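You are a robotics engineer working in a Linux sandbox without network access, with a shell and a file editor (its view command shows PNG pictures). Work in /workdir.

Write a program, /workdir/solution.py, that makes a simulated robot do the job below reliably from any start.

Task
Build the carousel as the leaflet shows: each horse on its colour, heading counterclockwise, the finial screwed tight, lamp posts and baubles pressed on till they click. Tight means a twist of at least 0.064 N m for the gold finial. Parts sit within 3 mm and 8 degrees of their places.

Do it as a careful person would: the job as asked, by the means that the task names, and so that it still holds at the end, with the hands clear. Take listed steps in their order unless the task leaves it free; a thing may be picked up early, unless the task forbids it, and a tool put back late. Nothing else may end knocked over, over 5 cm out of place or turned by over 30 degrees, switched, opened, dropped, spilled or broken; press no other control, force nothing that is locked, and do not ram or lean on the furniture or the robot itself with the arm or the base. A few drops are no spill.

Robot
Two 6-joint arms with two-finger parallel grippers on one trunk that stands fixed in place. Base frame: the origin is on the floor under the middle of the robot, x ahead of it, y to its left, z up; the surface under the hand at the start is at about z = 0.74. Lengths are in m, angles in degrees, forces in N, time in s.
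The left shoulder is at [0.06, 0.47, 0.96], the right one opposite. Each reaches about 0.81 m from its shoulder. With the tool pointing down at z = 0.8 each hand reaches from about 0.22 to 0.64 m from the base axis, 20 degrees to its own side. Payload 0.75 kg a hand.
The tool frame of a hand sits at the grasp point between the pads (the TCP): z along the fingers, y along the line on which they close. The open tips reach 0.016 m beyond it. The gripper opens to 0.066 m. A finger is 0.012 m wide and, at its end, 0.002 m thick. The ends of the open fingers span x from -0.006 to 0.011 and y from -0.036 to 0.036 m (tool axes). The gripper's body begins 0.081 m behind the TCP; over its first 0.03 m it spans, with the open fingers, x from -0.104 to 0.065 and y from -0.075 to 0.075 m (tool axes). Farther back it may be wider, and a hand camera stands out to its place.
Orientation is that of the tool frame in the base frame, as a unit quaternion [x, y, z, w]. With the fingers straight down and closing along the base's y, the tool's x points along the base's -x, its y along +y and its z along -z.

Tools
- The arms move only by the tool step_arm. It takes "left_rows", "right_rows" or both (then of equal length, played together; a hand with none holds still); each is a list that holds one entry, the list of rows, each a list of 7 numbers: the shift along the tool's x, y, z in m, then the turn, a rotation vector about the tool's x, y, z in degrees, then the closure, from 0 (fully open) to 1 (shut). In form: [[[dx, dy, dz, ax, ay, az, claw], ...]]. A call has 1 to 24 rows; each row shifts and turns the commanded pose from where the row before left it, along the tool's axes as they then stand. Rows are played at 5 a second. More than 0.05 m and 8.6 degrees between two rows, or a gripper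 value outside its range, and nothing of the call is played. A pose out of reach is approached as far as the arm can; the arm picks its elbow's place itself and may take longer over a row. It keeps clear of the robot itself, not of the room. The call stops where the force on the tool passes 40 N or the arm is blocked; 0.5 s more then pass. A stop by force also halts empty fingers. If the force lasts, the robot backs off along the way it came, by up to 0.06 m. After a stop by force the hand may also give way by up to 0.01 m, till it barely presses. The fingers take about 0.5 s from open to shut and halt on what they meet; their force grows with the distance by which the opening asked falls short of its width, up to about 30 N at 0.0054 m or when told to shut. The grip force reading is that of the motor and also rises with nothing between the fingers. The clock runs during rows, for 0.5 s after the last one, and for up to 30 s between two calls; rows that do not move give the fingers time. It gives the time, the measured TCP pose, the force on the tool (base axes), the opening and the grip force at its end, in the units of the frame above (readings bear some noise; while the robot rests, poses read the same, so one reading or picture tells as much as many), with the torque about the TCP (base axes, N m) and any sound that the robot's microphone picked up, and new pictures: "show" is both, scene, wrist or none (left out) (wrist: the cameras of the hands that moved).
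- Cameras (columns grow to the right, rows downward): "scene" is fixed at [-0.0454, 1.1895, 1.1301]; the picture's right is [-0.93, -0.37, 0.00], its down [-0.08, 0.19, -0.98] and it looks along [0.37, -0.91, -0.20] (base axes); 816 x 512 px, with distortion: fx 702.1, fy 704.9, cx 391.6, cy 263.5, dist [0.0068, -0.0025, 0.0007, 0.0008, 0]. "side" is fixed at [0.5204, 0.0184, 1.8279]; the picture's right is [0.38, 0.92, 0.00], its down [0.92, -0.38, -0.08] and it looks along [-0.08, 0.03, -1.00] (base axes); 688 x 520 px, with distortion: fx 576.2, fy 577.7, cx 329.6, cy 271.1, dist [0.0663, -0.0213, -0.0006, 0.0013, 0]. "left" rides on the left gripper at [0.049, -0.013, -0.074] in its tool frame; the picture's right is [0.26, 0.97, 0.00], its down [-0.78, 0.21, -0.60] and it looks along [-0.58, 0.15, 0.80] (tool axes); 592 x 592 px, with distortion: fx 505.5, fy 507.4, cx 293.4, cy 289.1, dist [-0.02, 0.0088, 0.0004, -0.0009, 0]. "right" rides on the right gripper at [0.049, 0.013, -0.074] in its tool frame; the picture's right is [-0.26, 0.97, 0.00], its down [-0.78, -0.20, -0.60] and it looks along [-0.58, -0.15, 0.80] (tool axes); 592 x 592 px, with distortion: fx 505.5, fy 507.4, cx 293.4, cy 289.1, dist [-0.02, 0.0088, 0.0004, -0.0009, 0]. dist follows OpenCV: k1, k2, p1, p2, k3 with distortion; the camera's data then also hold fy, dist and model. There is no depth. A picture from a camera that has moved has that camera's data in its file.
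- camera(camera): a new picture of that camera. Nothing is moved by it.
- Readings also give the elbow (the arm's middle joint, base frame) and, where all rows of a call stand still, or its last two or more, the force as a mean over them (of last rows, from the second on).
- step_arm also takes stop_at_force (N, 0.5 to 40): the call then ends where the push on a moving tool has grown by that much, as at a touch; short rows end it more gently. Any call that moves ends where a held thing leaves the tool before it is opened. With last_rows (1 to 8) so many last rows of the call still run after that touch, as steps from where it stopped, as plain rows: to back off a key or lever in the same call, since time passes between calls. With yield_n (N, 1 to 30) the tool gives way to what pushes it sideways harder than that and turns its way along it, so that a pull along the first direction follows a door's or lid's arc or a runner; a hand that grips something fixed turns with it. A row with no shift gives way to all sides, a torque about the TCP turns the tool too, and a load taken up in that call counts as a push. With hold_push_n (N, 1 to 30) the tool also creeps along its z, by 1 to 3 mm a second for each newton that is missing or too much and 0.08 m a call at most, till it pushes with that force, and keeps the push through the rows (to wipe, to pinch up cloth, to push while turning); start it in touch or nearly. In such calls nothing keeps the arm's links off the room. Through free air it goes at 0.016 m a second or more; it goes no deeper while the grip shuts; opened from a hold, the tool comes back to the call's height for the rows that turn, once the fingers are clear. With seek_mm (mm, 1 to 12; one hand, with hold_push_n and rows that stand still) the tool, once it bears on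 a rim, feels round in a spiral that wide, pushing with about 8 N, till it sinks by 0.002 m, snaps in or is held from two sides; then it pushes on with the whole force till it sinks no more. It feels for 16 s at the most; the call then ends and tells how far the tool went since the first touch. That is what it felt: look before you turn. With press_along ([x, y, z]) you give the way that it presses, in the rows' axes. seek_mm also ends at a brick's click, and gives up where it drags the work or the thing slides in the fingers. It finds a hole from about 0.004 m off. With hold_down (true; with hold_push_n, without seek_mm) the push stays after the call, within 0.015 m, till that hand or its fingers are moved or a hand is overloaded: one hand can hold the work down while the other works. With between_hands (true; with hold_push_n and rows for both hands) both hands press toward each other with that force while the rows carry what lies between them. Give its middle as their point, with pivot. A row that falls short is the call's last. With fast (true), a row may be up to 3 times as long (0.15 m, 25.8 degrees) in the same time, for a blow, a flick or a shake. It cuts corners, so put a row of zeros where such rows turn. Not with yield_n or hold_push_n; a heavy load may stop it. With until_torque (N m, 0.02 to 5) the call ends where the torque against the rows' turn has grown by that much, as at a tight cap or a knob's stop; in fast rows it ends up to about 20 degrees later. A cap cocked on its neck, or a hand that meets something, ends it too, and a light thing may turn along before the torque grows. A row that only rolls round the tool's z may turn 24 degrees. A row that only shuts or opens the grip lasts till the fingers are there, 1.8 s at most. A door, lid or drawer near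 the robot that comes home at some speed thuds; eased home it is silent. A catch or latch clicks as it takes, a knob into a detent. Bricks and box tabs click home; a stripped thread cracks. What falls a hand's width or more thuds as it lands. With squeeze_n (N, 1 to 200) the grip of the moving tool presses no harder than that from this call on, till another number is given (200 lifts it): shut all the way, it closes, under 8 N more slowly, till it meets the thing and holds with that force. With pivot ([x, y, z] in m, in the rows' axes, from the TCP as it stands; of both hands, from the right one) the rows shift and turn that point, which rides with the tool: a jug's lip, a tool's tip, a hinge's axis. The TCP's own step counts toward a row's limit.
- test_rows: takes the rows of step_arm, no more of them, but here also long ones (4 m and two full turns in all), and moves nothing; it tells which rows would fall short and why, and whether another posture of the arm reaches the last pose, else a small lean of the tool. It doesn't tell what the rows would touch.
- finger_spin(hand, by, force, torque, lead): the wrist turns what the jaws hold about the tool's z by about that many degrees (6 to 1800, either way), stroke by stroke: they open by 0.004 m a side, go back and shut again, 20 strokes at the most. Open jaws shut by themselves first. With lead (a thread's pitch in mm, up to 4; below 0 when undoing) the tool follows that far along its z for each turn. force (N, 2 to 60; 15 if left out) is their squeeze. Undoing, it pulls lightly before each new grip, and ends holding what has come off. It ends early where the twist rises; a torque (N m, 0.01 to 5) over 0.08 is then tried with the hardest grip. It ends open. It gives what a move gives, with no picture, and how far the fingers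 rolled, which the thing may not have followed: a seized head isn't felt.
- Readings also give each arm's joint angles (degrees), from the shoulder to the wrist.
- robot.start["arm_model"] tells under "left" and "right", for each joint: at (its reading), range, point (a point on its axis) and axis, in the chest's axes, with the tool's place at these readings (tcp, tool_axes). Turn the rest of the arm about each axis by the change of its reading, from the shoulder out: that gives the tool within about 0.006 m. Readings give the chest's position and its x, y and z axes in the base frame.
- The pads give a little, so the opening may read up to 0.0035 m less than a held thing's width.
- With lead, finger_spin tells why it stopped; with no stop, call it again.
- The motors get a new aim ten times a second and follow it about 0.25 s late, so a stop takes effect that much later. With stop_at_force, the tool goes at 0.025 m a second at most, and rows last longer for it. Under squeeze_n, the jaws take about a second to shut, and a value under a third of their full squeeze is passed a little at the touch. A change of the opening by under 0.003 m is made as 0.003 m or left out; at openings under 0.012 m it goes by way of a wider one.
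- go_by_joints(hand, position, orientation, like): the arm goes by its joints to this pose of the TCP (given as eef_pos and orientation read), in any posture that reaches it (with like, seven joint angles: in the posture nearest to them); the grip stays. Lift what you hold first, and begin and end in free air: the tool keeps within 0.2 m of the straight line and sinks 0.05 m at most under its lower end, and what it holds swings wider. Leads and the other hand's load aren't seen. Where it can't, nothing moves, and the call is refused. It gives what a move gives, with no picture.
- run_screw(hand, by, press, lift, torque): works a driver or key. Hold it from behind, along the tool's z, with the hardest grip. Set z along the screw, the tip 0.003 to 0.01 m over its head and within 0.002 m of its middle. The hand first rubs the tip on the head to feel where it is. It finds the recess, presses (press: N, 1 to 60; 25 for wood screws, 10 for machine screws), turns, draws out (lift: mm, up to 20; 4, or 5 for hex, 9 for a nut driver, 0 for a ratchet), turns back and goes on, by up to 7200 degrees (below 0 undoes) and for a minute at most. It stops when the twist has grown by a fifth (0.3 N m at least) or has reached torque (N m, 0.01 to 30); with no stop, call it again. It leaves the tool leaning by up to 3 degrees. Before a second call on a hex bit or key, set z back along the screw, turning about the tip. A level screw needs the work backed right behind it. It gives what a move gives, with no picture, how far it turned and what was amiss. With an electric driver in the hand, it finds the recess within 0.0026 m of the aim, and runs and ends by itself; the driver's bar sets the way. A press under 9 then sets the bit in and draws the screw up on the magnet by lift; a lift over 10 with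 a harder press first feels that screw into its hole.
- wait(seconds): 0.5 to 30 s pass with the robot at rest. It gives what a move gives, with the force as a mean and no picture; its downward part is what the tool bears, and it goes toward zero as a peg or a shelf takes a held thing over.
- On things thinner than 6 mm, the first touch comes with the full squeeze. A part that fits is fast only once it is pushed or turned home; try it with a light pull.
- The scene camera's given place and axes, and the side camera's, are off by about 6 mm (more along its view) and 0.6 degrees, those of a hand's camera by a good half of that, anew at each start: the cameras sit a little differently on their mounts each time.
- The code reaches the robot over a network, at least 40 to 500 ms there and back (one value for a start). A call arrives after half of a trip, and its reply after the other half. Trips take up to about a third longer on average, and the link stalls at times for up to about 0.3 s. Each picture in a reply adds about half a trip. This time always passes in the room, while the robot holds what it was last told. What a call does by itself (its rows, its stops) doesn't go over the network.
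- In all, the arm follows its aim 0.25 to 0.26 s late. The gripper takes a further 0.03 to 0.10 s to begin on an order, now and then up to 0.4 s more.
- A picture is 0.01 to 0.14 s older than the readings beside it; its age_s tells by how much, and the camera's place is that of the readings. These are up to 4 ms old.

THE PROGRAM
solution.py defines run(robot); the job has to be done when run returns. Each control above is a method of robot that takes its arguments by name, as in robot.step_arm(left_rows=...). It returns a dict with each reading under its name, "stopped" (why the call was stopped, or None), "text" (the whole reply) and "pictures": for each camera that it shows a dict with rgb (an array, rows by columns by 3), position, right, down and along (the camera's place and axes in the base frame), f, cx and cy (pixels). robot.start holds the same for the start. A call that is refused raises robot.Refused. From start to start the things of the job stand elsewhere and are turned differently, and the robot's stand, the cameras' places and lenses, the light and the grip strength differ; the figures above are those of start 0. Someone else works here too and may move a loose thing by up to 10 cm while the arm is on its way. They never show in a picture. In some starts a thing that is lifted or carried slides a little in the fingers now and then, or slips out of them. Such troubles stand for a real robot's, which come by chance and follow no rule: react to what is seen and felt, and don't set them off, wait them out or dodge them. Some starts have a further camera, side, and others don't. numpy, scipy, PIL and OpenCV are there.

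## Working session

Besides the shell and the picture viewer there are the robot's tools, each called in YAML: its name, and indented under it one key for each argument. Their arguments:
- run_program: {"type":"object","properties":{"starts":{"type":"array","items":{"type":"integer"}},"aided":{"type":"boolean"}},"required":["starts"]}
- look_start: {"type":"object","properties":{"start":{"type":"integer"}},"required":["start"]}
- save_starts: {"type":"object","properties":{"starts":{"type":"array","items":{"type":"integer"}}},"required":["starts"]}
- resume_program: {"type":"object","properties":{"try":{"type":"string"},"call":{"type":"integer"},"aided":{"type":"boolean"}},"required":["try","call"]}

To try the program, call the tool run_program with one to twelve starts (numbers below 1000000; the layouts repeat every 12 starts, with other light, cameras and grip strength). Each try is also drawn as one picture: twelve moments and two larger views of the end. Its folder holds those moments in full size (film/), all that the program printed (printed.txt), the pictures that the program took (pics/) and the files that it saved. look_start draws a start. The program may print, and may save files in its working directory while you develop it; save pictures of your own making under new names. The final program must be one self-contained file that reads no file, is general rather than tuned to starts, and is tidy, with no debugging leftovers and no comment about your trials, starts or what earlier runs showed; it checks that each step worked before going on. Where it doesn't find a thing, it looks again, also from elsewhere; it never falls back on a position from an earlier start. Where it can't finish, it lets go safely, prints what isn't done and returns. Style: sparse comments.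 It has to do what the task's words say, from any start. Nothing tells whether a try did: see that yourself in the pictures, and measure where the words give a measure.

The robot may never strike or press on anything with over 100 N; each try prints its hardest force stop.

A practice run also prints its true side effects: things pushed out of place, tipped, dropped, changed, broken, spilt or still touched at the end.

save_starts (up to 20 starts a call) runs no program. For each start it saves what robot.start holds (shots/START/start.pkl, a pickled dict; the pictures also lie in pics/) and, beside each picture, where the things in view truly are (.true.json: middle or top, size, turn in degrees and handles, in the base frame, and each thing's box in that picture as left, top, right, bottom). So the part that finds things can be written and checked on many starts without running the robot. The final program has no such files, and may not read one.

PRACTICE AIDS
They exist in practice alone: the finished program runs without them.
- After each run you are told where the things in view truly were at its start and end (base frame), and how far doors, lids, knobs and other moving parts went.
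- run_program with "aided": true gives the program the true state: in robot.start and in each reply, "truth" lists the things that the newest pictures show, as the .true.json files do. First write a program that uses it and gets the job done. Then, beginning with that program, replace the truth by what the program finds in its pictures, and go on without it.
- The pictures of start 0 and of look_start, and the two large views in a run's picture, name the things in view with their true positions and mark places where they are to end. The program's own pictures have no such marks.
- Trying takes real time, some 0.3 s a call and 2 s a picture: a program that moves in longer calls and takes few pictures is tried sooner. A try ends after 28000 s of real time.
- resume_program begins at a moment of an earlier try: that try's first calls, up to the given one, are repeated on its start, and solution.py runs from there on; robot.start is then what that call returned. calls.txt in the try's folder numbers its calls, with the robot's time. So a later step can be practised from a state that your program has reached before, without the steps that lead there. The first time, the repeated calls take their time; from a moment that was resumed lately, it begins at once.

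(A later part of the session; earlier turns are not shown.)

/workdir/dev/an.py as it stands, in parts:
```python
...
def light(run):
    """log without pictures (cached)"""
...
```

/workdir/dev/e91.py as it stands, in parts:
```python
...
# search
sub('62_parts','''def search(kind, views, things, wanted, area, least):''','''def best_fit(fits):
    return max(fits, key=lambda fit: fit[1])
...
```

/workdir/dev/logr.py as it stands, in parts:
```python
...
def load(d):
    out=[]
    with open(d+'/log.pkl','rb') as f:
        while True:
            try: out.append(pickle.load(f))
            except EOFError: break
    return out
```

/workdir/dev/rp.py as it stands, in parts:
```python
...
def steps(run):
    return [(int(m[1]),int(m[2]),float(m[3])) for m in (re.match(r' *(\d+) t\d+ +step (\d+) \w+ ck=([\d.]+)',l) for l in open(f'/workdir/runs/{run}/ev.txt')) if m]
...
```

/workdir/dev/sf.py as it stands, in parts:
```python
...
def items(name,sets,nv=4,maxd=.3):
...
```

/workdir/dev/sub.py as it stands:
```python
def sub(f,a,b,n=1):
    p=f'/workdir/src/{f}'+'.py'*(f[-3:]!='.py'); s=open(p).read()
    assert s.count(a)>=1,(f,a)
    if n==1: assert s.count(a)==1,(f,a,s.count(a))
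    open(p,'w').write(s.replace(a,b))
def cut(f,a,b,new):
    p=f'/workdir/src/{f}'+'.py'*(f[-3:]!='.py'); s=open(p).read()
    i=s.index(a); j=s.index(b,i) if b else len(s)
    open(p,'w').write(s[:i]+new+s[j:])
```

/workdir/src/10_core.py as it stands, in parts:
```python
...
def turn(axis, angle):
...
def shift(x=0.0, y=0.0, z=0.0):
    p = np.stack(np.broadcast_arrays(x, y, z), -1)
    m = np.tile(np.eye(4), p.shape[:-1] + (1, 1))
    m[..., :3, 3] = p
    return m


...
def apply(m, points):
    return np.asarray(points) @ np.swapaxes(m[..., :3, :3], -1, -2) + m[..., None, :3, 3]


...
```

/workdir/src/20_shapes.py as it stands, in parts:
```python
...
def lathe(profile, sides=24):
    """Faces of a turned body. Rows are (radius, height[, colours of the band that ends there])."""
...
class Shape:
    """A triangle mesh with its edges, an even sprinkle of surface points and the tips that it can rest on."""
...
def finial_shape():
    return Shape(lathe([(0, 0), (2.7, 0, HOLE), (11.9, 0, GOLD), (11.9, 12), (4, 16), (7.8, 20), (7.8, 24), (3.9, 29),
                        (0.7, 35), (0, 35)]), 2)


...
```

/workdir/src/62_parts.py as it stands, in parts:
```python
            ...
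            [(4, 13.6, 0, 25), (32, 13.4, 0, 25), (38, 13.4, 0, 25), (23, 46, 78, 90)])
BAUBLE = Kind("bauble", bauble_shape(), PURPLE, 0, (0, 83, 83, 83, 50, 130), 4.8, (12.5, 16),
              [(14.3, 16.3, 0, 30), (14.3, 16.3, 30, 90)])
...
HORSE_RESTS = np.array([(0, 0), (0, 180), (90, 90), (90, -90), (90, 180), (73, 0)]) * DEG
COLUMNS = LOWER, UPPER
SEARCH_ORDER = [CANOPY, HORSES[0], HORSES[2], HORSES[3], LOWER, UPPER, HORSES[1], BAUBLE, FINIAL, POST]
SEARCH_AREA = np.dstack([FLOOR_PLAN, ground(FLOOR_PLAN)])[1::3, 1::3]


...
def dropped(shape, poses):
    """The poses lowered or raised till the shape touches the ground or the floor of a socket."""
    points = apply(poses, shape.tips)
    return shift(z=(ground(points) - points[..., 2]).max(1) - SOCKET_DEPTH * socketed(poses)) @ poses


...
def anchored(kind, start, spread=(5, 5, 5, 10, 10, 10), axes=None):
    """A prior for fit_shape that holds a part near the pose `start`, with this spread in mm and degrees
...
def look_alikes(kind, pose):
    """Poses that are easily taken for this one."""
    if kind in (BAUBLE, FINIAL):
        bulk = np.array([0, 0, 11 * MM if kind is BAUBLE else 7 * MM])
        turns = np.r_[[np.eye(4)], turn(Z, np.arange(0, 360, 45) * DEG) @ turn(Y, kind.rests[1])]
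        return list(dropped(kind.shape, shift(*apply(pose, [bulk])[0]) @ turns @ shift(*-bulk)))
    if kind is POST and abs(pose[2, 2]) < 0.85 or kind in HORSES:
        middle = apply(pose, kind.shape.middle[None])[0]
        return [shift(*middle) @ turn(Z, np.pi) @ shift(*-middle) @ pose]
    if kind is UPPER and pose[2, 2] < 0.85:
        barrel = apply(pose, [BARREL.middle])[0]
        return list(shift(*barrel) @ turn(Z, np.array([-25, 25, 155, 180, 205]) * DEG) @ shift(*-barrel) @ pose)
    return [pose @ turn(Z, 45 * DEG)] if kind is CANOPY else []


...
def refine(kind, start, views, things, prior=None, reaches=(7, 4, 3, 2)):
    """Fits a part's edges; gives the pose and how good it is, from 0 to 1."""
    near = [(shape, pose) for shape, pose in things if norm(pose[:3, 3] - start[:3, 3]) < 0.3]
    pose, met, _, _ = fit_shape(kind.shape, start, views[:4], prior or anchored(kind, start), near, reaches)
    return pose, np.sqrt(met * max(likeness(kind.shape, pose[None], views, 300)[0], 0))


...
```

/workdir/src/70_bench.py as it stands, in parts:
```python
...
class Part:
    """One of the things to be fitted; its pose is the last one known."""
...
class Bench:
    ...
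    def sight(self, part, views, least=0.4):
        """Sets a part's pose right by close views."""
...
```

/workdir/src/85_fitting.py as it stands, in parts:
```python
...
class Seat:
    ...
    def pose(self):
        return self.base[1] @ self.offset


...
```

```bash
cd /workdir/dev; cat > t93.py <<'E'
from rp import *
def records(tags=('a','b')):
    class U(pickle.Unpickler):
        def persistent_load(s,n): return None if n in('robot','reply') else SHARED[n]
    for t in tags:
        with open('/workdir/dev/held_%s.pkl'%t,'rb') as f:
            while True:
                try: yield U(f).load()
                except EOFError: break
def err(r,pose):
    if not r['true']: return np.nan,np.nan
    return norm(r['true'][0]-apply(pose,[mid(NAME[r['kind']])])[0])/MM, r['true'][1]-np.arccos(pose[2,2])/DEG
if __name__=='__main__':
  for r in records():
    if r['tag']=='sight': continue
    k=r['kind']; h=(6 if k is FINIAL else 11.8)*MM
    if r['tag']=='feel_hold': fit=lambda s:refine(k,s,r['views'],[],anchored(k,s,HELD_SPREAD,r['tool']@PINCH),(16,10,6,4,3))
    else: fit=lambda s:refine(k,s,r['views'],r['things'],anchored(k,s,(3,3,3,5,5,5)),(10,6,4,3,2,2))
    a=fit(r['pose']); b=fit(r['pose']@shift(z=2*h)@turn(X,np.pi))
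    print(r['run'][-3:],r['n'],r['tag'][:4],k.name[:3],'op%.1f q%.2f %.2f e%.1f/%.0f'%(r['opening']/MM,a[1],b[1],*err(r,a[0])),'FLIP e%.1f/%.0f'%err(r,b[0]) if b[1]>a[1]-.03 else '')
E
python3 t93.py > /tmp/o.txt; awk '{printf "%s | ", $0; if (NR%3==0) print ""}' /tmp/o.txt
```

```text
120 914 feel fin op22.7 q0.50 0.17 e0.5/-1  | 120 922 line fin op22.7 q0.68 0.45 e1.0/0  | 120 1179 feel bau op14.6 q0.70 0.54 e0.6/1  | 
120 1186 line bau op14.6 q0.81 0.60 e0.8/-1  | 120 1209 feel bau op14.4 q0.71 0.53 e0.7/0  | 120 1217 line bau op14.4 q0.79 0.46 e0.7/0  | 
120 1239 feel bau op14.6 q0.60 0.44 e0.7/0  | 120 1246 line bau op14.6 q0.77 0.61 e0.7/1  | 120 1269 feel bau op14.6 q0.62 0.25 e1.6/0  | 
120 1278 line bau op14.6 q0.71 0.56 e1.5/-0  | 121 892 feel fin op22.2 q0.64 0.55 e1.3/0  | 121 903 line fin op22.2 q0.64 0.46 e0.5/1  | 
121 1099 feel bau op14.4 q0.80 0.58 e1.7/-2  | 121 1109 line bau op14.4 q0.81 0.31 e0.7/1  | 121 1141 feel bau op14.4 q0.67 0.51 e1.2/-0  | 
121 1150 line bau op14.4 q0.83 0.60 e0.6/-1  | 121 1173 feel bau op14.4 q0.56 0.20 e1.6/-4  | 121 1189 feel bau op14.4 q0.44 0.34 e1.7/3  | 
121 1199 line bau op14.4 q0.72 0.55 e0.7/1  | 121 1211 line bau op14.4 q0.75 0.58 e0.4/1  | 121 1233 feel bau op14.4 q0.78 0.35 e1.3/1  | 
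121 1241 line bau op14.4 q0.75 0.30 e0.3/-0  | 123 760 feel fin op22.3 q0.67 0.52 e0.8/1  | 123 770 line fin op22.3 q0.63 0.38 e0.3/0  | 
123 1032 feel bau op14.5 q0.53 0.35 e1.3/-1  | 123 1049 feel bau op14.5 q0.61 0.56 e2.0/-1  | 123 1059 line bau op14.5 q0.73 0.55 e0.1/1  | 
123 1085 feel bau op14.5 q0.59 0.22 e1.2/1  | 123 1097 line bau op14.5 q0.68 0.49 e1.5/-0  | 123 1120 feel bau op14.5 q0.51 0.38 e3.8/-1  | 
123 1129 line bau op14.5 q0.79 0.29 e0.6/0  | 123 1151 feel bau op14.5 q0.64 0.27 e1.7/-1  | 123 1163 line bau op14.5 q0.78 0.35 e0.7/-2  | 
124 667 feel fin op22.3 q0.68 0.63 e1.0/1  | 124 679 line fin op22.3 q0.67 0.47 e1.0/-1  | 124 1024 feel bau op14.3 q0.60 0.41 e1.0/-0  | 
124 1034 line bau op14.3 q0.75 0.30 e0.7/-0  | 124 1057 feel bau op14.3 q0.57 0.36 e1.7/1  | 124 1067 line bau op14.3 q0.75 0.40 e0.3/1  | 
124 1078 line bau op14.3 q0.81 0.60 e1.0/1  | 124 1109 feel bau op14.5 q0.56 0.28 e1.4/-0  | 124 1117 line bau op14.5 q0.81 0.30 e0.7/1  | 
124 1141 feel bau op14.3 q0.70 0.49 e0.6/1  | 124 1149 line bau op14.3 q0.80 0.35 e0.7/-0  | 125 775 feel fin op22.6 q0.67 0.53 e1.2/0  | 
125 783 line fin op22.5 q0.64 0.47 e0.4/-0  | 125 1115 feel bau op14.5 q0.60 0.35 e0.6/-0  | 125 1124 line bau op14.4 q0.75 0.27 e1.2/-2  | 
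125 1136 line bau op14.4 q0.73 0.58 e0.9/-1  | 125 1160 feel bau op14.3 q0.56 0.51 e0.2/-0  | 125 1169 line bau op14.3 q0.79 0.58 e0.4/-1  | 
125 1192 feel bau op14.3 q0.65 0.48 e0.8/-2  | 125 1202 line bau op14.3 q0.71 0.44 e0.7/1  | 125 1224 feel bau op14.4 q0.67 0.23 e0.3/-1  | 
125 1233 line bau op14.3 q0.74 0.33 e0.3/-0  | 126 665 feel fin op22.3 q0.68 0.26 e1.3/-0  | 126 673 line fin op22.3 q0.60 0.45 e0.4/-1  | 
126 998 feel bau op14.4 q0.79 0.60 e0.4/-2  | 126 1006 line bau op14.4 q0.81 0.34 e0.3/0  | 126 1016 line bau op14.4 q0.76 0.56 e1.1/-0  | 
126 1041 feel bau op14.6 q0.70 0.29 e0.6/-0  | 126 1050 line bau op14.6 q0.78 0.54 e0.5/1  | 126 1079 feel bau op14.2 q0.75 0.33 e1.6/1  | 
126 1090 line bau op14.2 q0.78 0.56 e0.6/-0  | 126 1113 feel bau op14.6 q0.79 0.35 e0.7/-1  | 126 1123 line bau op14.6 q0.75 0.35 e0.9/-0  | 
127 615 feel fin op22.9 q0.68 0.51 e1.2/0  | 127 623 line fin op22.9 q0.68 0.43 e0.6/0  | 127 855 feel bau op14.6 q0.70 0.39 e0.7/1  | 
127 863 line bau op14.6 q0.76 0.28 e0.4/-0  | 127 885 feel bau op14.6 q0.69 0.56 e0.4/0  | 127 895 line bau op14.6 q0.77 0.50 e0.7/-2  | 
127 917 feel bau op14.6 q0.64 0.49 e0.9/-1  | 127 925 line bau op14.6 q0.76 0.56 e0.3/-2  | 127 948 feel bau op14.3 q0.46 0.39 e1.5/-1  | 
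127 956 line bau op14.3 q0.79 0.57 e0.8/-0  | 128 766 feel fin op23.0 q0.58 0.48 e1.5/-7  | 128 776 line fin op22.5 q0.60 0.27 e0.8/2  | 
128 798 line fin op22.4 q0.60 0.40 e0.8/-0  | 128 1126 feel bau op14.4 q0.15 0.23 e0.5/178 FLIP e0.8/2 | 128 1135 line bau op14.4 q0.60 0.71 e3.4/174 FLIP e1.8/2 | 
128 1188 feel bau op14.3 q0.69 0.46 e1.6/0  | 128 1198 line bau op14.3 q0.79 0.55 e1.4/0  | 128 1224 feel bau op14.4 q0.66 0.20 e1.6/-3  | 
128 1232 line bau op14.4 q0.73 0.30 e0.9/2  | 128 1256 feel bau op14.3 q0.52 0.22 e0.6/-0  | 128 1270 line bau op14.3 q0.60 0.43 e0.9/9  | 
128 1279 line bau op14.3 q0.81 0.56 e0.2/1  | 128 1307 feel bau op14.3 q0.81 0.41 e1.6/3  | 128 1318 line bau op14.3 q0.77 0.37 e0.8/1  | 
129 739 feel fin op22.4 q0.14 0.00 e9.0/-0  | 129 763 feel fin op21.5 q0.83 0.70 e23.7/26  | 129 771 line fin op21.1 q0.41 0.71 e22.8/157 FLIP e0.4/-1 | 
129 780 line fin op21.1 q0.54 0.69 e22.7/177 FLIP e0.5/-1 | 129 797 line fin op21.1 q0.52 0.73 e22.9/178 FLIP e0.5/1 | 129 828 feel fin op22.4 q0.21 0.57 e22.8/36 FLIP e3.0/2 | 
129 837 line fin op22.4 q0.44 0.64 e22.7/178 FLIP e0.4/-0 | 129 866 feel fin op22.1 q0.43 0.39 e12.1/109  | 129 876 line fin op22.1 q0.25 0.24 e11.0/96 FLIP e18.9/-81 | 
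129 903 feel fin op22.4 q0.85 0.71 e23.6/37  | 129 911 line fin op22.4 q0.46 0.71 e23.1/176 FLIP e0.6/0 | 129 926 line fin op22.4 q0.46 0.71 e23.2/176 FLIP e0.5/1 | 
129 941 line fin op21.1 q0.27 0.33 e22.8/139 FLIP e8.5/-38 | 129 965 feel fin op22.4 q0.75 0.52 e1.2/1  | 129 974 line fin op22.4 q0.66 0.46 e0.7/-0  | 
129 1336 feel bau op14.5 q0.80 0.59 e1.7/-3  | 129 1349 line bau op14.5 q0.78 0.32 e0.4/1  | 129 1360 line bau op14.2 q0.81 0.60 e0.5/1  | 
129 1383 feel bau op14.2 q0.60 0.41 e1.1/1  | 129 1391 line bau op14.2 q0.81 0.30 e1.0/-1  | 129 1411 feel bau op14.5 q0.58 0.17 e0.2/-3  | 
129 1428 feel bau op14.5 q0.39 0.33 e0.6/-1  | 129 1439 line bau op14.5 q0.75 0.51 e0.8/0  | 129 1462 feel bau op14.5 q0.72 0.49 e0.6/1  | 
129 1474 line bau op14.5 q0.76 0.31 e0.7/1  | 130 837 feel fin op22.2 q0.50 0.42 e1.3/4  | 130 849 line fin op22.2 q0.67 0.49 e0.5/-0  | 
130 1104 feel bau op14.4 q0.63 0.34 e1.1/2  | 130 1112 line bau op14.4 q0.64 0.60 e0.4/2  | 130 1132 feel bau op14.4 q0.67 0.33 e1.7/2  | 
130 1150 feel bau op14.4 q0.43 0.33 e1.1/-1  | 130 1159 line bau op14.4 q0.81 0.38 e0.2/0  | 130 1169 line bau op14.4 q0.83 0.61 e1.1/0  | 
130 1190 feel bau op14.4 q0.58 0.32 e0.4/1  | 130 1197 line bau op14.4 q0.85 0.35 e0.3/0  | 130 1219 feel bau op14.4 q0.73 0.23 e0.9/0  | 
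130 1230 line bau op14.4 q0.79 0.58 e0.2/-0  | 131 669 feel fin op22.3 q0.68 0.45 e0.5/-1  | 131 687 feel fin op23.0 q0.68 0.64 e1.0/-2  | 
131 696 line fin op23.0 q0.61 0.48 e0.6/-0  | 131 919 feel bau op14.5 q0.43 0.37 e1.6/0  | 131 928 line bau op14.5 q0.78 0.54 e0.6/-0  | 
131 951 feel bau op14.5 q0.62 0.45 e0.8/0  | 131 962 line bau op14.5 q0.81 0.35 e0.6/0  | 131 987 feel bau op14.5 q0.53 0.20 e0.9/0  | 
131 1005 line bau op14.5 q0.62 0.51 e1.4/8  | 131 1016 line bau op14.5 q0.69 0.52 e1.1/4  | 131 1039 feel bau op14.5 q0.74 0.24 e0.9/1  | 
131 1052 line bau op14.5 q0.74 0.33 e1.1/-0  | 
```

```bash
cd /workdir/dev; cat > e1.py <<'E'
from sub import *
sub('20_shapes','''    return Shape(lathe([(0, 0), (2.7, 0, HOLE), (11.9, 0, GOLD), (11.9, 12), (4, 16), (7.8, 20), (7.8, 24), (3.9, 29),
                        (0.7, 35), (0, 35)]), 2)''','''    return Shape(lathe([(0, 0), (11.9, 0, GOLD), (11.9, 12), (4, 16), (7.8, 20), (7.8, 24), (3.9, 29), (0.7, 35), (0, 35)]), 2)''')
sub('62_parts','(0, 83, 83, 83, 50, 130)','(0, 84, 84, 84, 50, 138, 180)')
sub('62_parts','''        bulk = np.array([0, 0, 11 * MM if kind is BAUBLE else 7 * MM])
        turns = np.r_[[np.eye(4)], turn(Z, np.arange(0, 360, 45) * DEG) @ turn(Y, kind.rests[1])]
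        return list(dropped(kind.shape, shift(*apply(pose, [bulk])[0]) @ turns @ shift(*-bulk)))
''','''        turns = [turn(Z, heading * DEG) @ turn(Y, tilt) for tilt in np.unique(kind.rests)
                 for heading in range(0, 360, 45 if np.sin(tilt) > 0.1 else 360)]
        return list(dropped(kind.shape, shift(*(pose @ BULKS[kind])[:3, 3]) @ turns @ inv(BULKS[kind])))
''')
sub('62_parts','''    if kind in (BAUBLE, FINIAL):
        turns''','''    if kind in BULKS:
        turns''')
sub('62_parts','''COLUMNS = LOWER, UPPER
''','''COLUMNS = LOWER, UPPER
# The squat parts look much the same however they are turned about these points.
BULKS = {BAUBLE: shift(z=11.5 * MM), FINIAL: shift(z=6.3 * MM)}
''')
E
python3 e1.py
cat > t94.py <<'E'
from t93 import *
class B(Bench):
    def __init__(s): pass
for r in records():
    if r['tag']!='sight': continue
    b=B(); b.things=lambda *a:r['things']; p=Part(r['kind']); p.pose=r['pose']; Q=[]
    bf=lib.best_fit
    def f(x): o=bf(x); Q.append(o); return o
    lib.best_fit=f; t=time.time()
    try: b.sight(p,r['views'])
    except Trouble: pass
    lib.best_fit=bf
    e0,e=err(r,r['pose']),err(r,Q[-1][0])
    if not(e[0]<3 and abs(e[1])<10 and Q[-1][1]>.5): print(r['run'][-3:],r['n'],p.kind.name[:3],len(r['views']),'before %.1f/%.0f after %.1f/%.0f q%.2f'%(*e0,*e,Q[-1][1]),'%.1fs'%(time.time()-t))
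E
(SRC=src_bak13 python3 t94.py > /tmp/a.txt & python3 t94.py > /tmp/b.txt; wait); cat /tmp/a.txt; echo; cat /tmp/b.txt
```

```text
121 1126 bau 1 before 95.8/5 after 95.9/5 q0.04 0.1s
124 1094 bau 1 before 50.1/1 after 49.1/1 q0.04 0.1s
125 1103 bau 1 before 5.8/83 after 2.6/-0 q0.48 0.2s
128 1120 bau 1 before 3.5/180 after 1.0/180 q0.60 0.2s
129 722 fin 1 before 14.8/99 after 14.9/99 q0.40 0.2s
129 750 fin 1 before 14.4/22 after 22.2/23 q0.59 0.2s
129 753 fin 1 before 22.5/22 after 28.3/22 q0.55 0.2s
129 757 fin 1 before 28.3/22 after 29.3/21 q0.56 0.2s
129 822 fin 1 before 23.5/36 after 23.3/37 q0.49 0.2s
129 860 fin 1 before 12.6/108 after 11.7/108 q0.48 0.2s
129 897 fin 1 before 22.6/36 after 23.9/36 q0.75 0.2s
129 957 fin 1 before 16.8/108 after 4.6/22 q0.41 0.2s
129 959 fin 1 before 4.3/22 after 4.4/22 q0.62 0.2s

121 1126 bau 1 before 95.8/5 after 95.9/5 q0.04 0.3s
124 1094 bau 1 before 50.1/1 after 49.1/1 q0.04 0.3s
129 753 fin 1 before 22.5/22 after 28.3/22 q0.55 0.3s
129 757 fin 1 before 28.3/22 after 29.3/21 q0.56 0.3s
129 897 fin 1 before 22.6/36 after 23.9/36 q0.75 0.3s
```

```bash
cd /workdir; cat src/50_room.py; grep -n "def canopy_shape" -A22 src/20_shapes.py; grep -n "sounds\|clicks" src/*.py dev/*.py | grep -v "^src/8\|^src/9" | head; cat dev/dry.py | head -70
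```

```text
# ---------------------------------------------------------------- room to move

CELL = 1.5 * MM
CORNER = np.array([-0.45, -0.8])
FLOOR_PLAN = CORNER + CELL * np.moveaxis(np.mgrid[:600, :1068], 0, -1)
TRAVEL_MARGINS = np.array([3, 10, 20]) * MM


def hand_points():
    """Points on a fingertip, on the rest of that finger and on the hand's body, in tool axes."""
    body = prism(oblong(-20, 22, -77, 77), -98, -72, BLACK) + prism(oblong(20, 64, -25, 25), -93, -69, BLACK)
    body += prism(oblong(-113, -65, -22, 22), -134, -98, BLACK) + prism(oblong(-65, 20, -25, 25), -130, -90, BLACK)
    body += hull(np.c_[oblong(-38, 22, -40, 40), [-135] * 4], np.c_[oblong(-24, 22, -77, 77), [-98] * 4], BLACK)[:4]
    body += lathe([(38, -240), (38, -130, BLACK)], 12)
    tip = np.r_[FINGER.vertices, FINGER.points]
    finger = np.r_[FINGER.vertices, Shape([(c / MM, BLACK) for c in FINGER.corners], 9).points]
    return tip[tip[:, 2] > -8 * MM], finger[finger[:, 2] <= -8 * MM], Shape(body, 15)


TIP_POINTS, FINGER_POINTS, BODY = hand_points()
BODY_POINTS = BODY.points
SLEEVE = Shape(lathe([(0, 0), (40, 0, BLACK), (40, 330), (0, 330)], 8), 22)


def limbs(arm):
    """The (shape, pose) pairs of an arm from the elbow on."""
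    _, fore, tool = (arm.base @ link for link in links(arm.q + arm.errors[:6]))
    return [(FINGER, tool @ shift(y=arm.opening / 2)), (FINGER_MATE, tool @ shift(y=-arm.opening / 2)), (BODY, tool),
            (SLEEVE, fore)]


def burden(arm):
    return [(arm.part.shape, arm.tool() @ arm.hold)] if arm.part else []


def cells(points):
    return np.clip(((points[..., :2] - CORNER) / CELL + 0.5).astype(int), 0, np.array(FLOOR_PLAN.shape[:2]) - 1)


def stamp(heights, shape, pose):
    """Raises the height map to cover a shape."""
    points = apply(pose, np.r_[shape.points, shape.vertices])
    np.maximum.at(heights, tuple(cells(points).T), points[:, 2])


class Terrain:
    """A height map of everything that the hands must stay clear of, and the things that hang above it."""

    def __init__(self, heights, things=(), hanging=()):
        self.heights, self.widened = heights.copy(), {}
        for shape, pose in things:
            stamp(self.heights, shape, pose)
        self.hanging = hanging and cKDTree(np.concatenate([apply(pose, shape.points[:600]) for shape, pose in hanging]))

    def height(self, points, margin):
        size = 2 * round(margin / CELL) + 1
        if size not in self.widened:
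            self.widened[size] = cv2.dilate(self.heights, cv2.getStructuringElement(cv2.MORPH_ELLIPSE, (size, size)))
        index = cells(points)
        return self.widened[size][index[..., 0], index[..., 1]]

    def headroom(self, poses, points, margin):
        """For each pose, the least height of its points over all that lies within the margin of them."""
        rooms = [np.zeros(0)]
        for first in range(0, len(poses), 400):
            placed_points = apply(np.float32(poses[first:first + 400]), np.float32(points))
            rooms.append((placed_points[..., 2] - self.height(placed_points, margin)).min(1))
        return np.concatenate(rooms)

    def clears(self, tools, opening, extra=0.0):
        """Whether the hand is free at each of these poses; extra widens its margins."""
        free = np.ones(len(tools), bool)
        for points, margin, lift in ((TIP_POINTS, 1.5 * MM, -1.5 * MM), (FINGER_POINTS, 3 * MM, 0)):
            points = points + (0, opening / 2, 0)
            free[free] = self.headroom(tools[free], np.r_[points, points * (1, -1, 1)], margin + extra) > lift
        free[free] = self.headroom(tools[free], BODY_POINTS, 9 * MM + extra) > 5 * MM + extra
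        return free

    def passes(self, arm, postures, margin):
        """Whether the hand and its load keep this far from everything in each posture."""
        fingers = np.r_[FINGER.vertices, FINGER_POINTS] + (0, arm.opening / 2, 0)
        points = np.r_[fingers, fingers * (1, -1, 1), BODY_POINTS]
        if arm.part:
            points = np.r_[points, apply(arm.hold, arm.part.shape.points[:400])]
        tools = arm.tool(postures)
        free = (self.headroom(tools, points, margin) > margin) & self.spares(arm, postures)
        if self.hanging:
            sleeves = arm.base @ links(postures[free] + arm.errors[:6])[1]
            limb = np.concatenate([apply(tools[free], points[::2]), apply(sleeves, SLEEVE.points)], 1)
            free[free] = np.isinf(self.hanging.query(limb, distance_upper_bound=margin + 12 * MM)[0]).all(1)
        return free

    def spares(self, arm, postures):
        """Whether the forearm is free in each posture."""
        return self.headroom(arm.base @ links(postures + arm.errors[:6])[1], SLEEVE.points, 15 * MM) > 5 * MM


def detours(arm, q):
    """Postures above and behind this one."""
    lifted = q - np.array([6, 14, 26])[:, None] * DEG * SHOULDER
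    backed = arm.joints(shift(z=np.array([0.01, 0.04, 0.06])) @ arm.tool(q) @ shift(z=np.array([-0.04, -0.04, -0.1])), q)
    return np.r_[lifted, backed, [np.r_[q[0], PARKED[1:5], q[5]]]]


def leeway(arm, postures, terrain):
    """How many of the margins the arm keeps in each posture."""
    return sum(terrain.passes(arm, postures, margin) for margin in TRAVEL_MARGINS)


def travel(arm, goal, terrain):
    """Takes the arm to a posture: straight up out of a tight place, across by its joints and straight down."""
    def clear_above(q):
        postures = arm.joints(raised(arm.tool(q), np.arange(0, 55, 10) * MM), q)
        room = leeway(arm, postures, terrain)
        usable = np.logical_and.accumulate(np.r_[True, np.isfinite(arm.cost(postures[1:]))] & (room >= room[0]))
        index = (room * usable).argmax()
        return postures[index] if index else q

    start, top = clear_above(arm.q), clear_above(goal)
    if start is not arm.q:
        arm.glide(arm.tool(start))
    cross(arm, top, terrain)
    if top is not goal:
        arm.glide(arm.tool(goal))


def cross(arm, goal, terrain):
    """Takes the arm to a posture by its joints, round what is in the way."""
    def blocked(a, b):
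        path = np.linspace(a, b, 3 + int(norm((b - a) * JOINT_WEIGHTS) / (1.2 * DEG)))
        from_ends = norm(arm.tool(path)[:, None, :3, 3] - arm.tool(ends)[:, :3, 3], axis=2)
        needed = np.minimum((end_levels + np.maximum(from_ends // (20 * MM) - 1, -0.5)).min(1), len(TRAVEL_MARGINS))
        return (leeway(arm, path, terrain) < np.floor(needed)).any()

    ends = np.array([arm.q, goal])
    end_levels = leeway(arm, ends, terrain)
    nodes = np.r_[detours(arm, arm.q), detours(arm, goal)]
    share = RANDOM.uniform(0, 1, (80, 1))
    scatter = RANDOM.normal((0, -12, 0, 0, 0, 0), (14, 14, 20, 25, 25, 25), (80, 6)) * DEG
    nodes = np.r_[nodes, share * arm.q + (1 - share) * goal + scatter]
    nodes = nodes[arm.cost(nodes) < 6]
    nodes = np.r_[ends, nodes[terrain.passes(arm, nodes, TRAVEL_MARGINS[-1])]]
    lengths = norm((nodes - nodes[:, None]) * JOINT_WEIGHTS, axis=2) + 20 * DEG
    here, checked, refusals = 0, set(), 0
    for _ in range(300):
        costs, onward = dijkstra(lengths, indices=1, return_predecessors=True)
        if not np.isfinite(costs[here]):
            break
        route = [here]
        while route[-1] != 1:
            route.append(onward[route[-1]])
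        a, b = next((leg for leg in zip(route, route[1:]) if leg not in checked), route[:2])
        if (a, b) not in checked:
            checked.add((a, b))
            if not blocked(nodes[a], nodes[b]):
                continue
        elif swing_far(arm, nodes[b]):
            if b == 1:
                return
            here = b
            continue
        elif (refusals := refusals + 1) > 3:
            break
        lengths[a, b] = lengths[b, a] = np.inf
    arm.mishaps.append(goal)
    raise NoWay(f"the {arm.side} arm finds no free way")


def swing_far(arm, goal, depth=2):
    """Swings to a posture, by halves where the robot refuses the whole way."""
    return arm.swing(goal) or depth > 0 and swing_far(arm, (arm.q + goal) / 2, depth - 1) and swing_far(
        arm, goal, depth - 1)


def viewpoints(arm, target, distances, terrain, margin):
    """Postures from which the arm's camera sees the target past its load: the postures, their lines of sight and costs."""
    azimuth, lean, spin, distance = combos(range(0, 360, 30), (8, 22, 36, 50, 64), range(0, 360, 30), distances)
    cameras = turn(Z, azimuth * DEG) @ turn(Y, np.pi - lean * DEG) @ turn(Z, spin * DEG) @ arm.mount
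    sights = cameras[:, :3, :3] @ unit(np.array([-0.33 * arm.signs[0], -0.15, 1] if arm.part else [0, 0, 1]))
    cameras[:, :3, 3] = target - sights * distance[:, None]
    q = arm.joints(cameras @ inv(arm.mount))
    cost = arm.cost(q)
    good = np.isfinite(cost)
    good[good] = terrain.passes(arm, q[good], margin)
    return q[good], sights[good], cost[good]
144:def canopy_shape():
145-    stripes = (PINK, WHITE) * 8
146-    faces = lathe([(0, 0), (72.5, 0, OTHER), (72.5, 6, *stripes), (75.1, 7.3, GOLD), (75, 8.9), (72.9, 9.4),
147-                   (15, 30, *stripes), (15, 46, WHITE), (3.35, 46), (0, 46, HOLE)], 48)
148-    for k in range(4):
149-        faces += placed(turn(Z, k * 90 * DEG) @ shift(54), lathe(
150-            [(7.9, 13), (7.9, 21.7, WHITE), (1.9, 21.7), (1.9, 26.5, GOLD), (0, 26.5)], 12))
151-    return Shape(faces, 3.5)
152-
153-
154-def deck_shape():
155-    faces = lathe([(79, -38), (77.5, -8, OTHER), (79, -8), (79, -5.8), (77.8, -5.8), (77.8, 0), (0, 0, WOOD)], 64)
156-    faces += decal(square(8.4), 0.05, HOLE)
157-    faces += prism(oblong(85, 94, -10, 10), -21.5, -18, OTHER) + prism(oblong(78, 85, -2, 2), -21.5, -18, OTHER)
158-    for k, colour in enumerate(PATCHES):
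159-        faces += placed(turn(Z, k * 90 * DEG), decal([(60, -16), (60, 16), (48, 27), (36, 16), (36, -16)], 0.03, colour)
160-                        + decal(oblong(42.65, 53.35, -8.35, 8.35), 0.06, HOLE)
161-                        + placed(shift(47, 47), lathe([(1.9, 0), (1.9, 5.3, GOLD), (0, 5.3)], 12)))
162-    return Shape(faces, 4)
163-
164-
165-def tray_shape():
166-    (x0, y0), (x1, y1) = TRAY_LOW / MM, TRAY_HIGH / MM
src/40_arm.py:87:        self.whites, self.sounds, self.mishaps = [], [], []
src/40_arm.py:104:        self.sounds += [str(reply["heard"])] if reply.get("heard") else []
dev/dry.py:40:    def clicks(s): return s.n
dev/h.py:69:    wrap_('press',None,lambda r,s,arm,p,f,c,*a:'clicks+%d z-floor %.1f F%s'%(s.clicks()-c,(apply(arm.tool(),[p])[0,2]-f)/MM,np.round(arm.wrench[:3])))
"""dry run of the planning on a kinematic mock, no vision"""
from x import *
from mock import Mock
import traceback
class M(Mock):
    def step_arm(s,show=None,**k):
        r=Mock.step_arm(s,None,**k); s.t=getattr(s,'t',0)+.8
        for h in ('left','right'):
            if h+'_rows' in k: s.t+=.2*len(k[h+'_rows'][0])
            if s.o[h]<1e-4: r[h+'_opening']=s.width
        return r
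    def go_by_joints(s,**k):
        s.t=getattr(s,'t',0)+2.2; r=Mock.go_by_joints(s,**k)
        for h in ('left','right'):
            if s.o[h]<1e-4: r[h+'_opening']=s.width
        return r
class V:
    def __init__(s): s.screens=[]
    def cover(s,*a): pass
Arm.look=lambda arm:(arm.rest(),V())[1]
class Dry(Builder):
    def persist(s,job,*a): return Builder.persist(s,job,*a,tries=3)
    n=0; log=''
    def say(s,t): s.log+=t+' '
    def sight(s,p,v,*a): pass
    def feel_hold(s,a): pass
    def witness(s,w): return w.look()
    def register(s,v,seat): return v
    def measure(s,p,pose,v,spread=None):
        if p.kind is FINIAL and spread==(1.5,1.5,2,2,2,2): return raised(pose,-3*MM),.8
        return pose,.8
    def wind(s,arm,f,h,t): s.say('stroke%d'%((len(t)-1)*7.5))
    def square_up(s,c,pose,*a): return pose
    def survey(s): pass
    def find(s):
        for p in s.those(MISSING):
            spot=np.r_[p.middle[:2],ground(p.middle)]; s.look_at(s.nearer(spot),spot,.27); p.state=LOOSE
            if p.pose[2,2]<.95: p.pose=dropped(p.shape,(shift(*p.middle)@turn(Z,np.arctan2(p.pose[1,2],p.pose[0,2]))@turn(Y,p.kind.rests[1])@shift(*-p.shape.middle))[None])[0]
            s.say('->(%d,%d)'%tuple(p.middle[:2]/MM))
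    def clicks(s): return s.n
    def press(s,*a): s.n+=1
    def grasp(s,arm,part,tool,opening):
        s.robot.width=.023 if part.kind is FINIAL else part.kind.width-MM
        s.say('%s:%s%d'%(''.join(w[:2] for w in part.kind.name.split()),arm.side[0],np.arccos(-tool[2,2])/DEG)); return Builder.grasp(s,arm,part,tool,opening)
    def put_down(s,arm,pose,*a): s.say('?' if a else 'v' if pose[2,2]>.9 else '_'); Builder.put_down(s,arm,pose,*a)
    def rake(s,p): s.say('RAKE(%d,%d)'%tuple(p.middle[:2]/MM)); Builder.rake(s,p)
    def sink(s,arm,goal): s.say('=%d'%(np.arccos(-arm.tool()[2,2])/DEG)); return Builder.sink(s,arm,goal)
    def recover(s): s.say('RECOVER'); Builder.recover(s)
import lib
_init=Trouble.__init__
def ti(s,*a):
    _init(s,*a); print('   at',' '.join(f.name for f in traceback.extract_stack()[4:-1]))
Trouble.__init__=ti
lib.refine=lambda kind,start,*a,**k:(start,.8)
if __name__=='__main__':
  for s in map(int,sys.argv[1:]):
    r=M(s); r.start=pickle.load(open(f'/workdir/dev/known{s}.pkl','rb'))['start']; b=fill(Dry(r),s); t0=time.process_time()
    try: b.build(); b.withdraw()
    except Trouble as e: print('FAIL',e); pickle.dump([(p.pose,p.state) for p in b.parts],open(f'fail{s}.pkl','wb'))
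    except Exception: traceback.print_exc()
    print(s,'done',b.done,'cpu %.0f sim %.0f calls %d'%(time.process_time()-t0,r.t,r.n),b.log,flush=True)
```

```bash
cd /workdir/dev; cat > t95.py <<'E'
from rp import *
for d in sorted(glob.glob('/workdir/runs/%s_*'%sys.argv[1])):
    run=d.split('/')[-1]; L=light(run); S=steps(run); out=[]
    marks=[min([n for n,i,t in S if i==k],default=None) for k in (11,12,13,14,15)]+[len(L)-1]
    wind=[int(l.split()[0]) for l in open(d+'/ev.txt') if ' wind ' in l and '->' not in l]
    marks.insert(1,wind[0] if wind else None)
    for m in marks:
        if m is None: continue
        y={}
        for l in L[:m+1][::-1]:
            if l[2] and l[2].get('pictures'):
                for t in l[2].get('truth') or []: y.setdefault(t['name'],t['yaw'])
                if all(any(w in n for n in y) for w in('canopy','base','lower','upper')): break
        g=lambda w:[v for n,v in y.items() if w in n][0]
        out.append('%3d/%2d/%2d'%tuple((g(w)-g('base')+45)%90-45 for w in('canopy','upper','lower')))
    print(run[-3:],'  '.join(out))
E
python3 t95.py '03[12]'; ls ../runs/032_start128 | grep -v "^o0\|^o1\|^ck"
```

```text
calls.txt
ev.txt
film
film.png
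light.pkl
log.pkl
out.txt
pics
printed.txt
solution.pyTraceback (most recent call last):
  File "/workdir/dev/t95.py", line 15, in <module>
    out.append('%3d/%2d/%2d'%tuple((g(w)-g('base')+45)%90-45 for w in('canopy','upper','lower')))
                             ~~~~~^^^^^^^^^^^^^^^^^^^^^^^^^^^^^^^^^^^^^^^^^^^^^^^^^^^^^^^^^^^^^^
  File "/workdir/dev/t95.py", line 15, in <genexpr>
    out.append('%3d/%2d/%2d'%tuple((g(w)-g('base')+45)%90-45 for w in('canopy','upper','lower')))
                                         ~^^^^^^^^
  File "/workdir/dev/t95.py", line 14, in <lambda>
    g=lambda w:[v for n,v in y.items() if w in n][0]
               ~~~~~~~~~~~~~~~~~~~~~~~~~~~~~~~~~~^^^
IndexError: list index out of range
```

```bash
cd /workdir/dev; sed -i 's/if w in n\]\[0\]/if w in n][0] if any(w in n for n in y) else 0/' t95.py; python3 t95.py '03[12]'; python3 -c "
from an import *
L=light('032_start128')
r=[l for l in L if l[2] and l[2].get('pictures')][-1][2]
for t in r['truth']: print(t)
" | cut -c1-330 | head -20
```

```text
108 -11/ 0/-3
109   3/ 0/ 0    2/ 0/ 0   -1/-2/-3   -3/-4/-3   -1/-2/-2   -1/-2/-2    0/-2/-1
110   3/ 1/ 1    3/ 1/ 1   -7/-4/-3   -2/ 0/-2   -2/ 1/-1   -1/ 2/ 1   -2/ 1/ 0
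111  -1/ 0/ 0   -1/ 0/ 0   -3/-2/-3   -4/-3/-3   -3/-2/-2   -4/-2/-2   -2/-1/-1
112   2/ 0/ 0    3/ 1/ 1    1/ 1/-2    3/ 3/ 0    3/ 2/ 1   -2/-3/-2   -2/-3/-2
113   1/-1/-1    2/ 0/ 0    1/ 1/-2    0/ 0/-2    1/ 1/ 0    0/ 0/ 0   -1/-1/ 0
114   4/ 0/ 0    3/-1/-1    6/ 3/ 0    3/ 0/ 0    3/ 0/ 0    2/-1/-1    3/ 0/ 0
115   4/ 0/ 0    4/ 0/ 0    3/ 3/ 0    2/ 2/-1    2/ 2/ 0    1/ 0/ 0   -1/-1/-1
116   3/-2/-2    4/-1/ 0    3/-1/-3    3/ 0/-2    3/ 0/ 0    4/ 1/ 0    5/ 2/ 1
117   3/-1/ 0    2/-1/-1   -3/-5/-3    3/ 1/-1    3/ 1/ 0    4/ 2/ 1    2/ 0/ 0
118   2/ 3/ 1    3/ 1/ 1   -7/-5/-3   -6/-5/-3   -5/-3/-2   -6/-4/-3   -3/-2/-2
119   2/ 0/ 0    2/ 0/ 0    2/ 1/-1    0/-1/-3    0/-1/ 0   -3/-4/-2   -3/-3/-2
120   3/ 4/ 2    4/ 1/ 0   -3/-4/-3   -5/-6/-3   -4/-4/-2   -1/-2/-2   -1/-2/-1
121   3/ 0/ 0    2/-1/-1    1/-1/-3    3/ 1/-2    2/ 0/-1    0/-2/-2    2/ 0/ 0
122   0/ 0/ 6
123   2/ 2/ 2    3/ 1/ 1   -7/-4/-3   -4/-1/-3   -5/-2/-2   -5/-2/-2   -4/-1/ 0
124   1/ 0/ 0    0/-1/-1   -4/-3/-3   -2/-1/-2   -3/-1/-1   -6/-5/-2   -5/-4/-2
125   2/ 0/ 0    2/-1/-1    4/ 2/-1    2/ 0/-2    2/ 0/-1   -2/-4/-3   -3/-4/-3
126   3/-2/-2    3/-3/-2    6/ 2/-1    9/ 4/ 2    9/ 5/ 2    2/-2/-2    2/-3/-2
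127   3/ 0/ 0    2/ 0/ 0   -6/-4/-3   -5/-4/-3   -4/-3/-2   -3/-2/-1   -1/ 0/ 0
128   1/ 0/ 0    2/ 0/ 0    0/-1/-3   -2/-3/-2   -2/-4/-2   -1/-2/-1   -2/-3/-2
129   3/-2/-1   11/ 1/ 0   13/ 3/ 1   13/ 4/ 1   13/ 4/ 2   11/ 2/ 1   11/ 2/ 1
130   2/ 0/ 0    2/ 0/ 0   -4/-5/-3   -4/-4/-3   -2/-2/-2   -2/-2/-2   -1/-1/-1
131   2/-1/-1    3/ 0/ 0   -4/-3/-3   -3/-3/-2   -2/-2/-1    1/ 2/ 1    1/ 2/ 1
{'name': 'pink horse', 'centre': [0.477, -0.005, 0.824], 'size': [0.043, 0.013, 0.088], 'yaw': -90.0, 'tilt': 0, 'foot_top_z': [0.78, 0.868]}
{'name': 'teal horse', 'centre': [0.529, -0.048, 0.824], 'size': [0.043, 0.013, 0.088], 'yaw': 0.0, 'tilt': 0, 'foot_top_z': [0.78, 0.868]}
{'name': 'purple horse', 'centre': [0.573, 0.004, 0.824], 'size': [0.043, 0.013, 0.088], 'yaw': 90.0, 'tilt': 0, 'foot_top_z': [0.78, 0.868]}
{'name': 'white horse', 'centre': [0.521, 0.048, 0.824], 'size': [0.043, 0.013, 0.088], 'yaw': 179.0, 'tilt': 0, 'foot_top_z': [0.78, 0.868]}
{'name': 'lower column', 'centre': [0.525, 0.0, 0.805], 'size': [0.034, 0.034, 0.05], 'yaw': 88.0, 'tilt': 0, 'foot_top_z': [0.78, 0.83]}
{'name': 'upper column', 'centre': [0.525, 0.001, 0.872], 'size': [0.034, 0.034, 0.104], 'yaw': -3.0, 'tilt': 0, 'foot_top_z': [0.82, 0.924]}
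{'name': 'striped canopy', 'centre': [0.525, 0.001, 0.893], 'size': [0.145, 0.145, 0.046], 'yaw': -2.0, 'tilt': 0, 'foot_top_z': [0.869, 0.916]}
{'name': 'lamp post', 'centre': [0.572, 0.047, 0.813], 'size': [0.014, 0.014, 0.046], 'yaw': -170.0, 'tilt': 0, 'foot_top_z': [0.79, 0.836]}
{'name': 'lamp post', 'centre': [0.478, 0.047, 0.813], 'size': [0.014, 0.014, 0.046], 'yaw': -159.0, 'tilt': 0, 'foot_top_z': [0.79, 0.836]}
{'name': 'lamp post', 'centre': [0.478, -0.047, 0.813], 'size': [0.014, 0.014, 0.046], 'yaw': -76.0, 'tilt': 0, 'foot_top_z': [0.79, 0.836]}
{'name': 'lamp post', 'centre': [0.572, -0.047, 0.813], 'size': [0.014, 0.014, 0.046], 'yaw': -138.0, 'tilt': 0, 'foot_top_z': [0.79, 0.836]}
{'name': 'gold finial', 'centre': [0.525, 0.001, 0.933], 'size': [0.024, 0.024, 0.035], 'yaw': -179.0, 'tilt': 0, 'foot_top_z': [0.916, 0.951]}
{'name': 'purple bauble', 'centre': [0.471, 0.002, 0.902], 'size': [0.016, 0.016, 0.022], 'yaw': 83.0, 'tilt': 0, 'foot_top_z': [0.891, 0.914]}
{'name': 'purple bauble', 'centre': [0.524, -0.053, 0.905], 'size': [0.016, 0.016, 0.022], 'yaw': -2.0, 'tilt': 2, 'foot_top_z': [0.894, 0.917]}
{'name': 'purple bauble', 'centre': [0.579, -0.001, 0.902], 'size': [0.016, 0.016, 0.022], 'yaw': -144.0, 'tilt': 0, 'foot_top_z': [0.891, 0.914]}
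{'name': 'purple bauble', 'centre': [0.527, 0.055, 0.902], 'size': [0.016, 0.016, 0.022], 'yaw': 71.0, 'tilt': 0, 'foot_top_z': [0.891, 0.913]}
```

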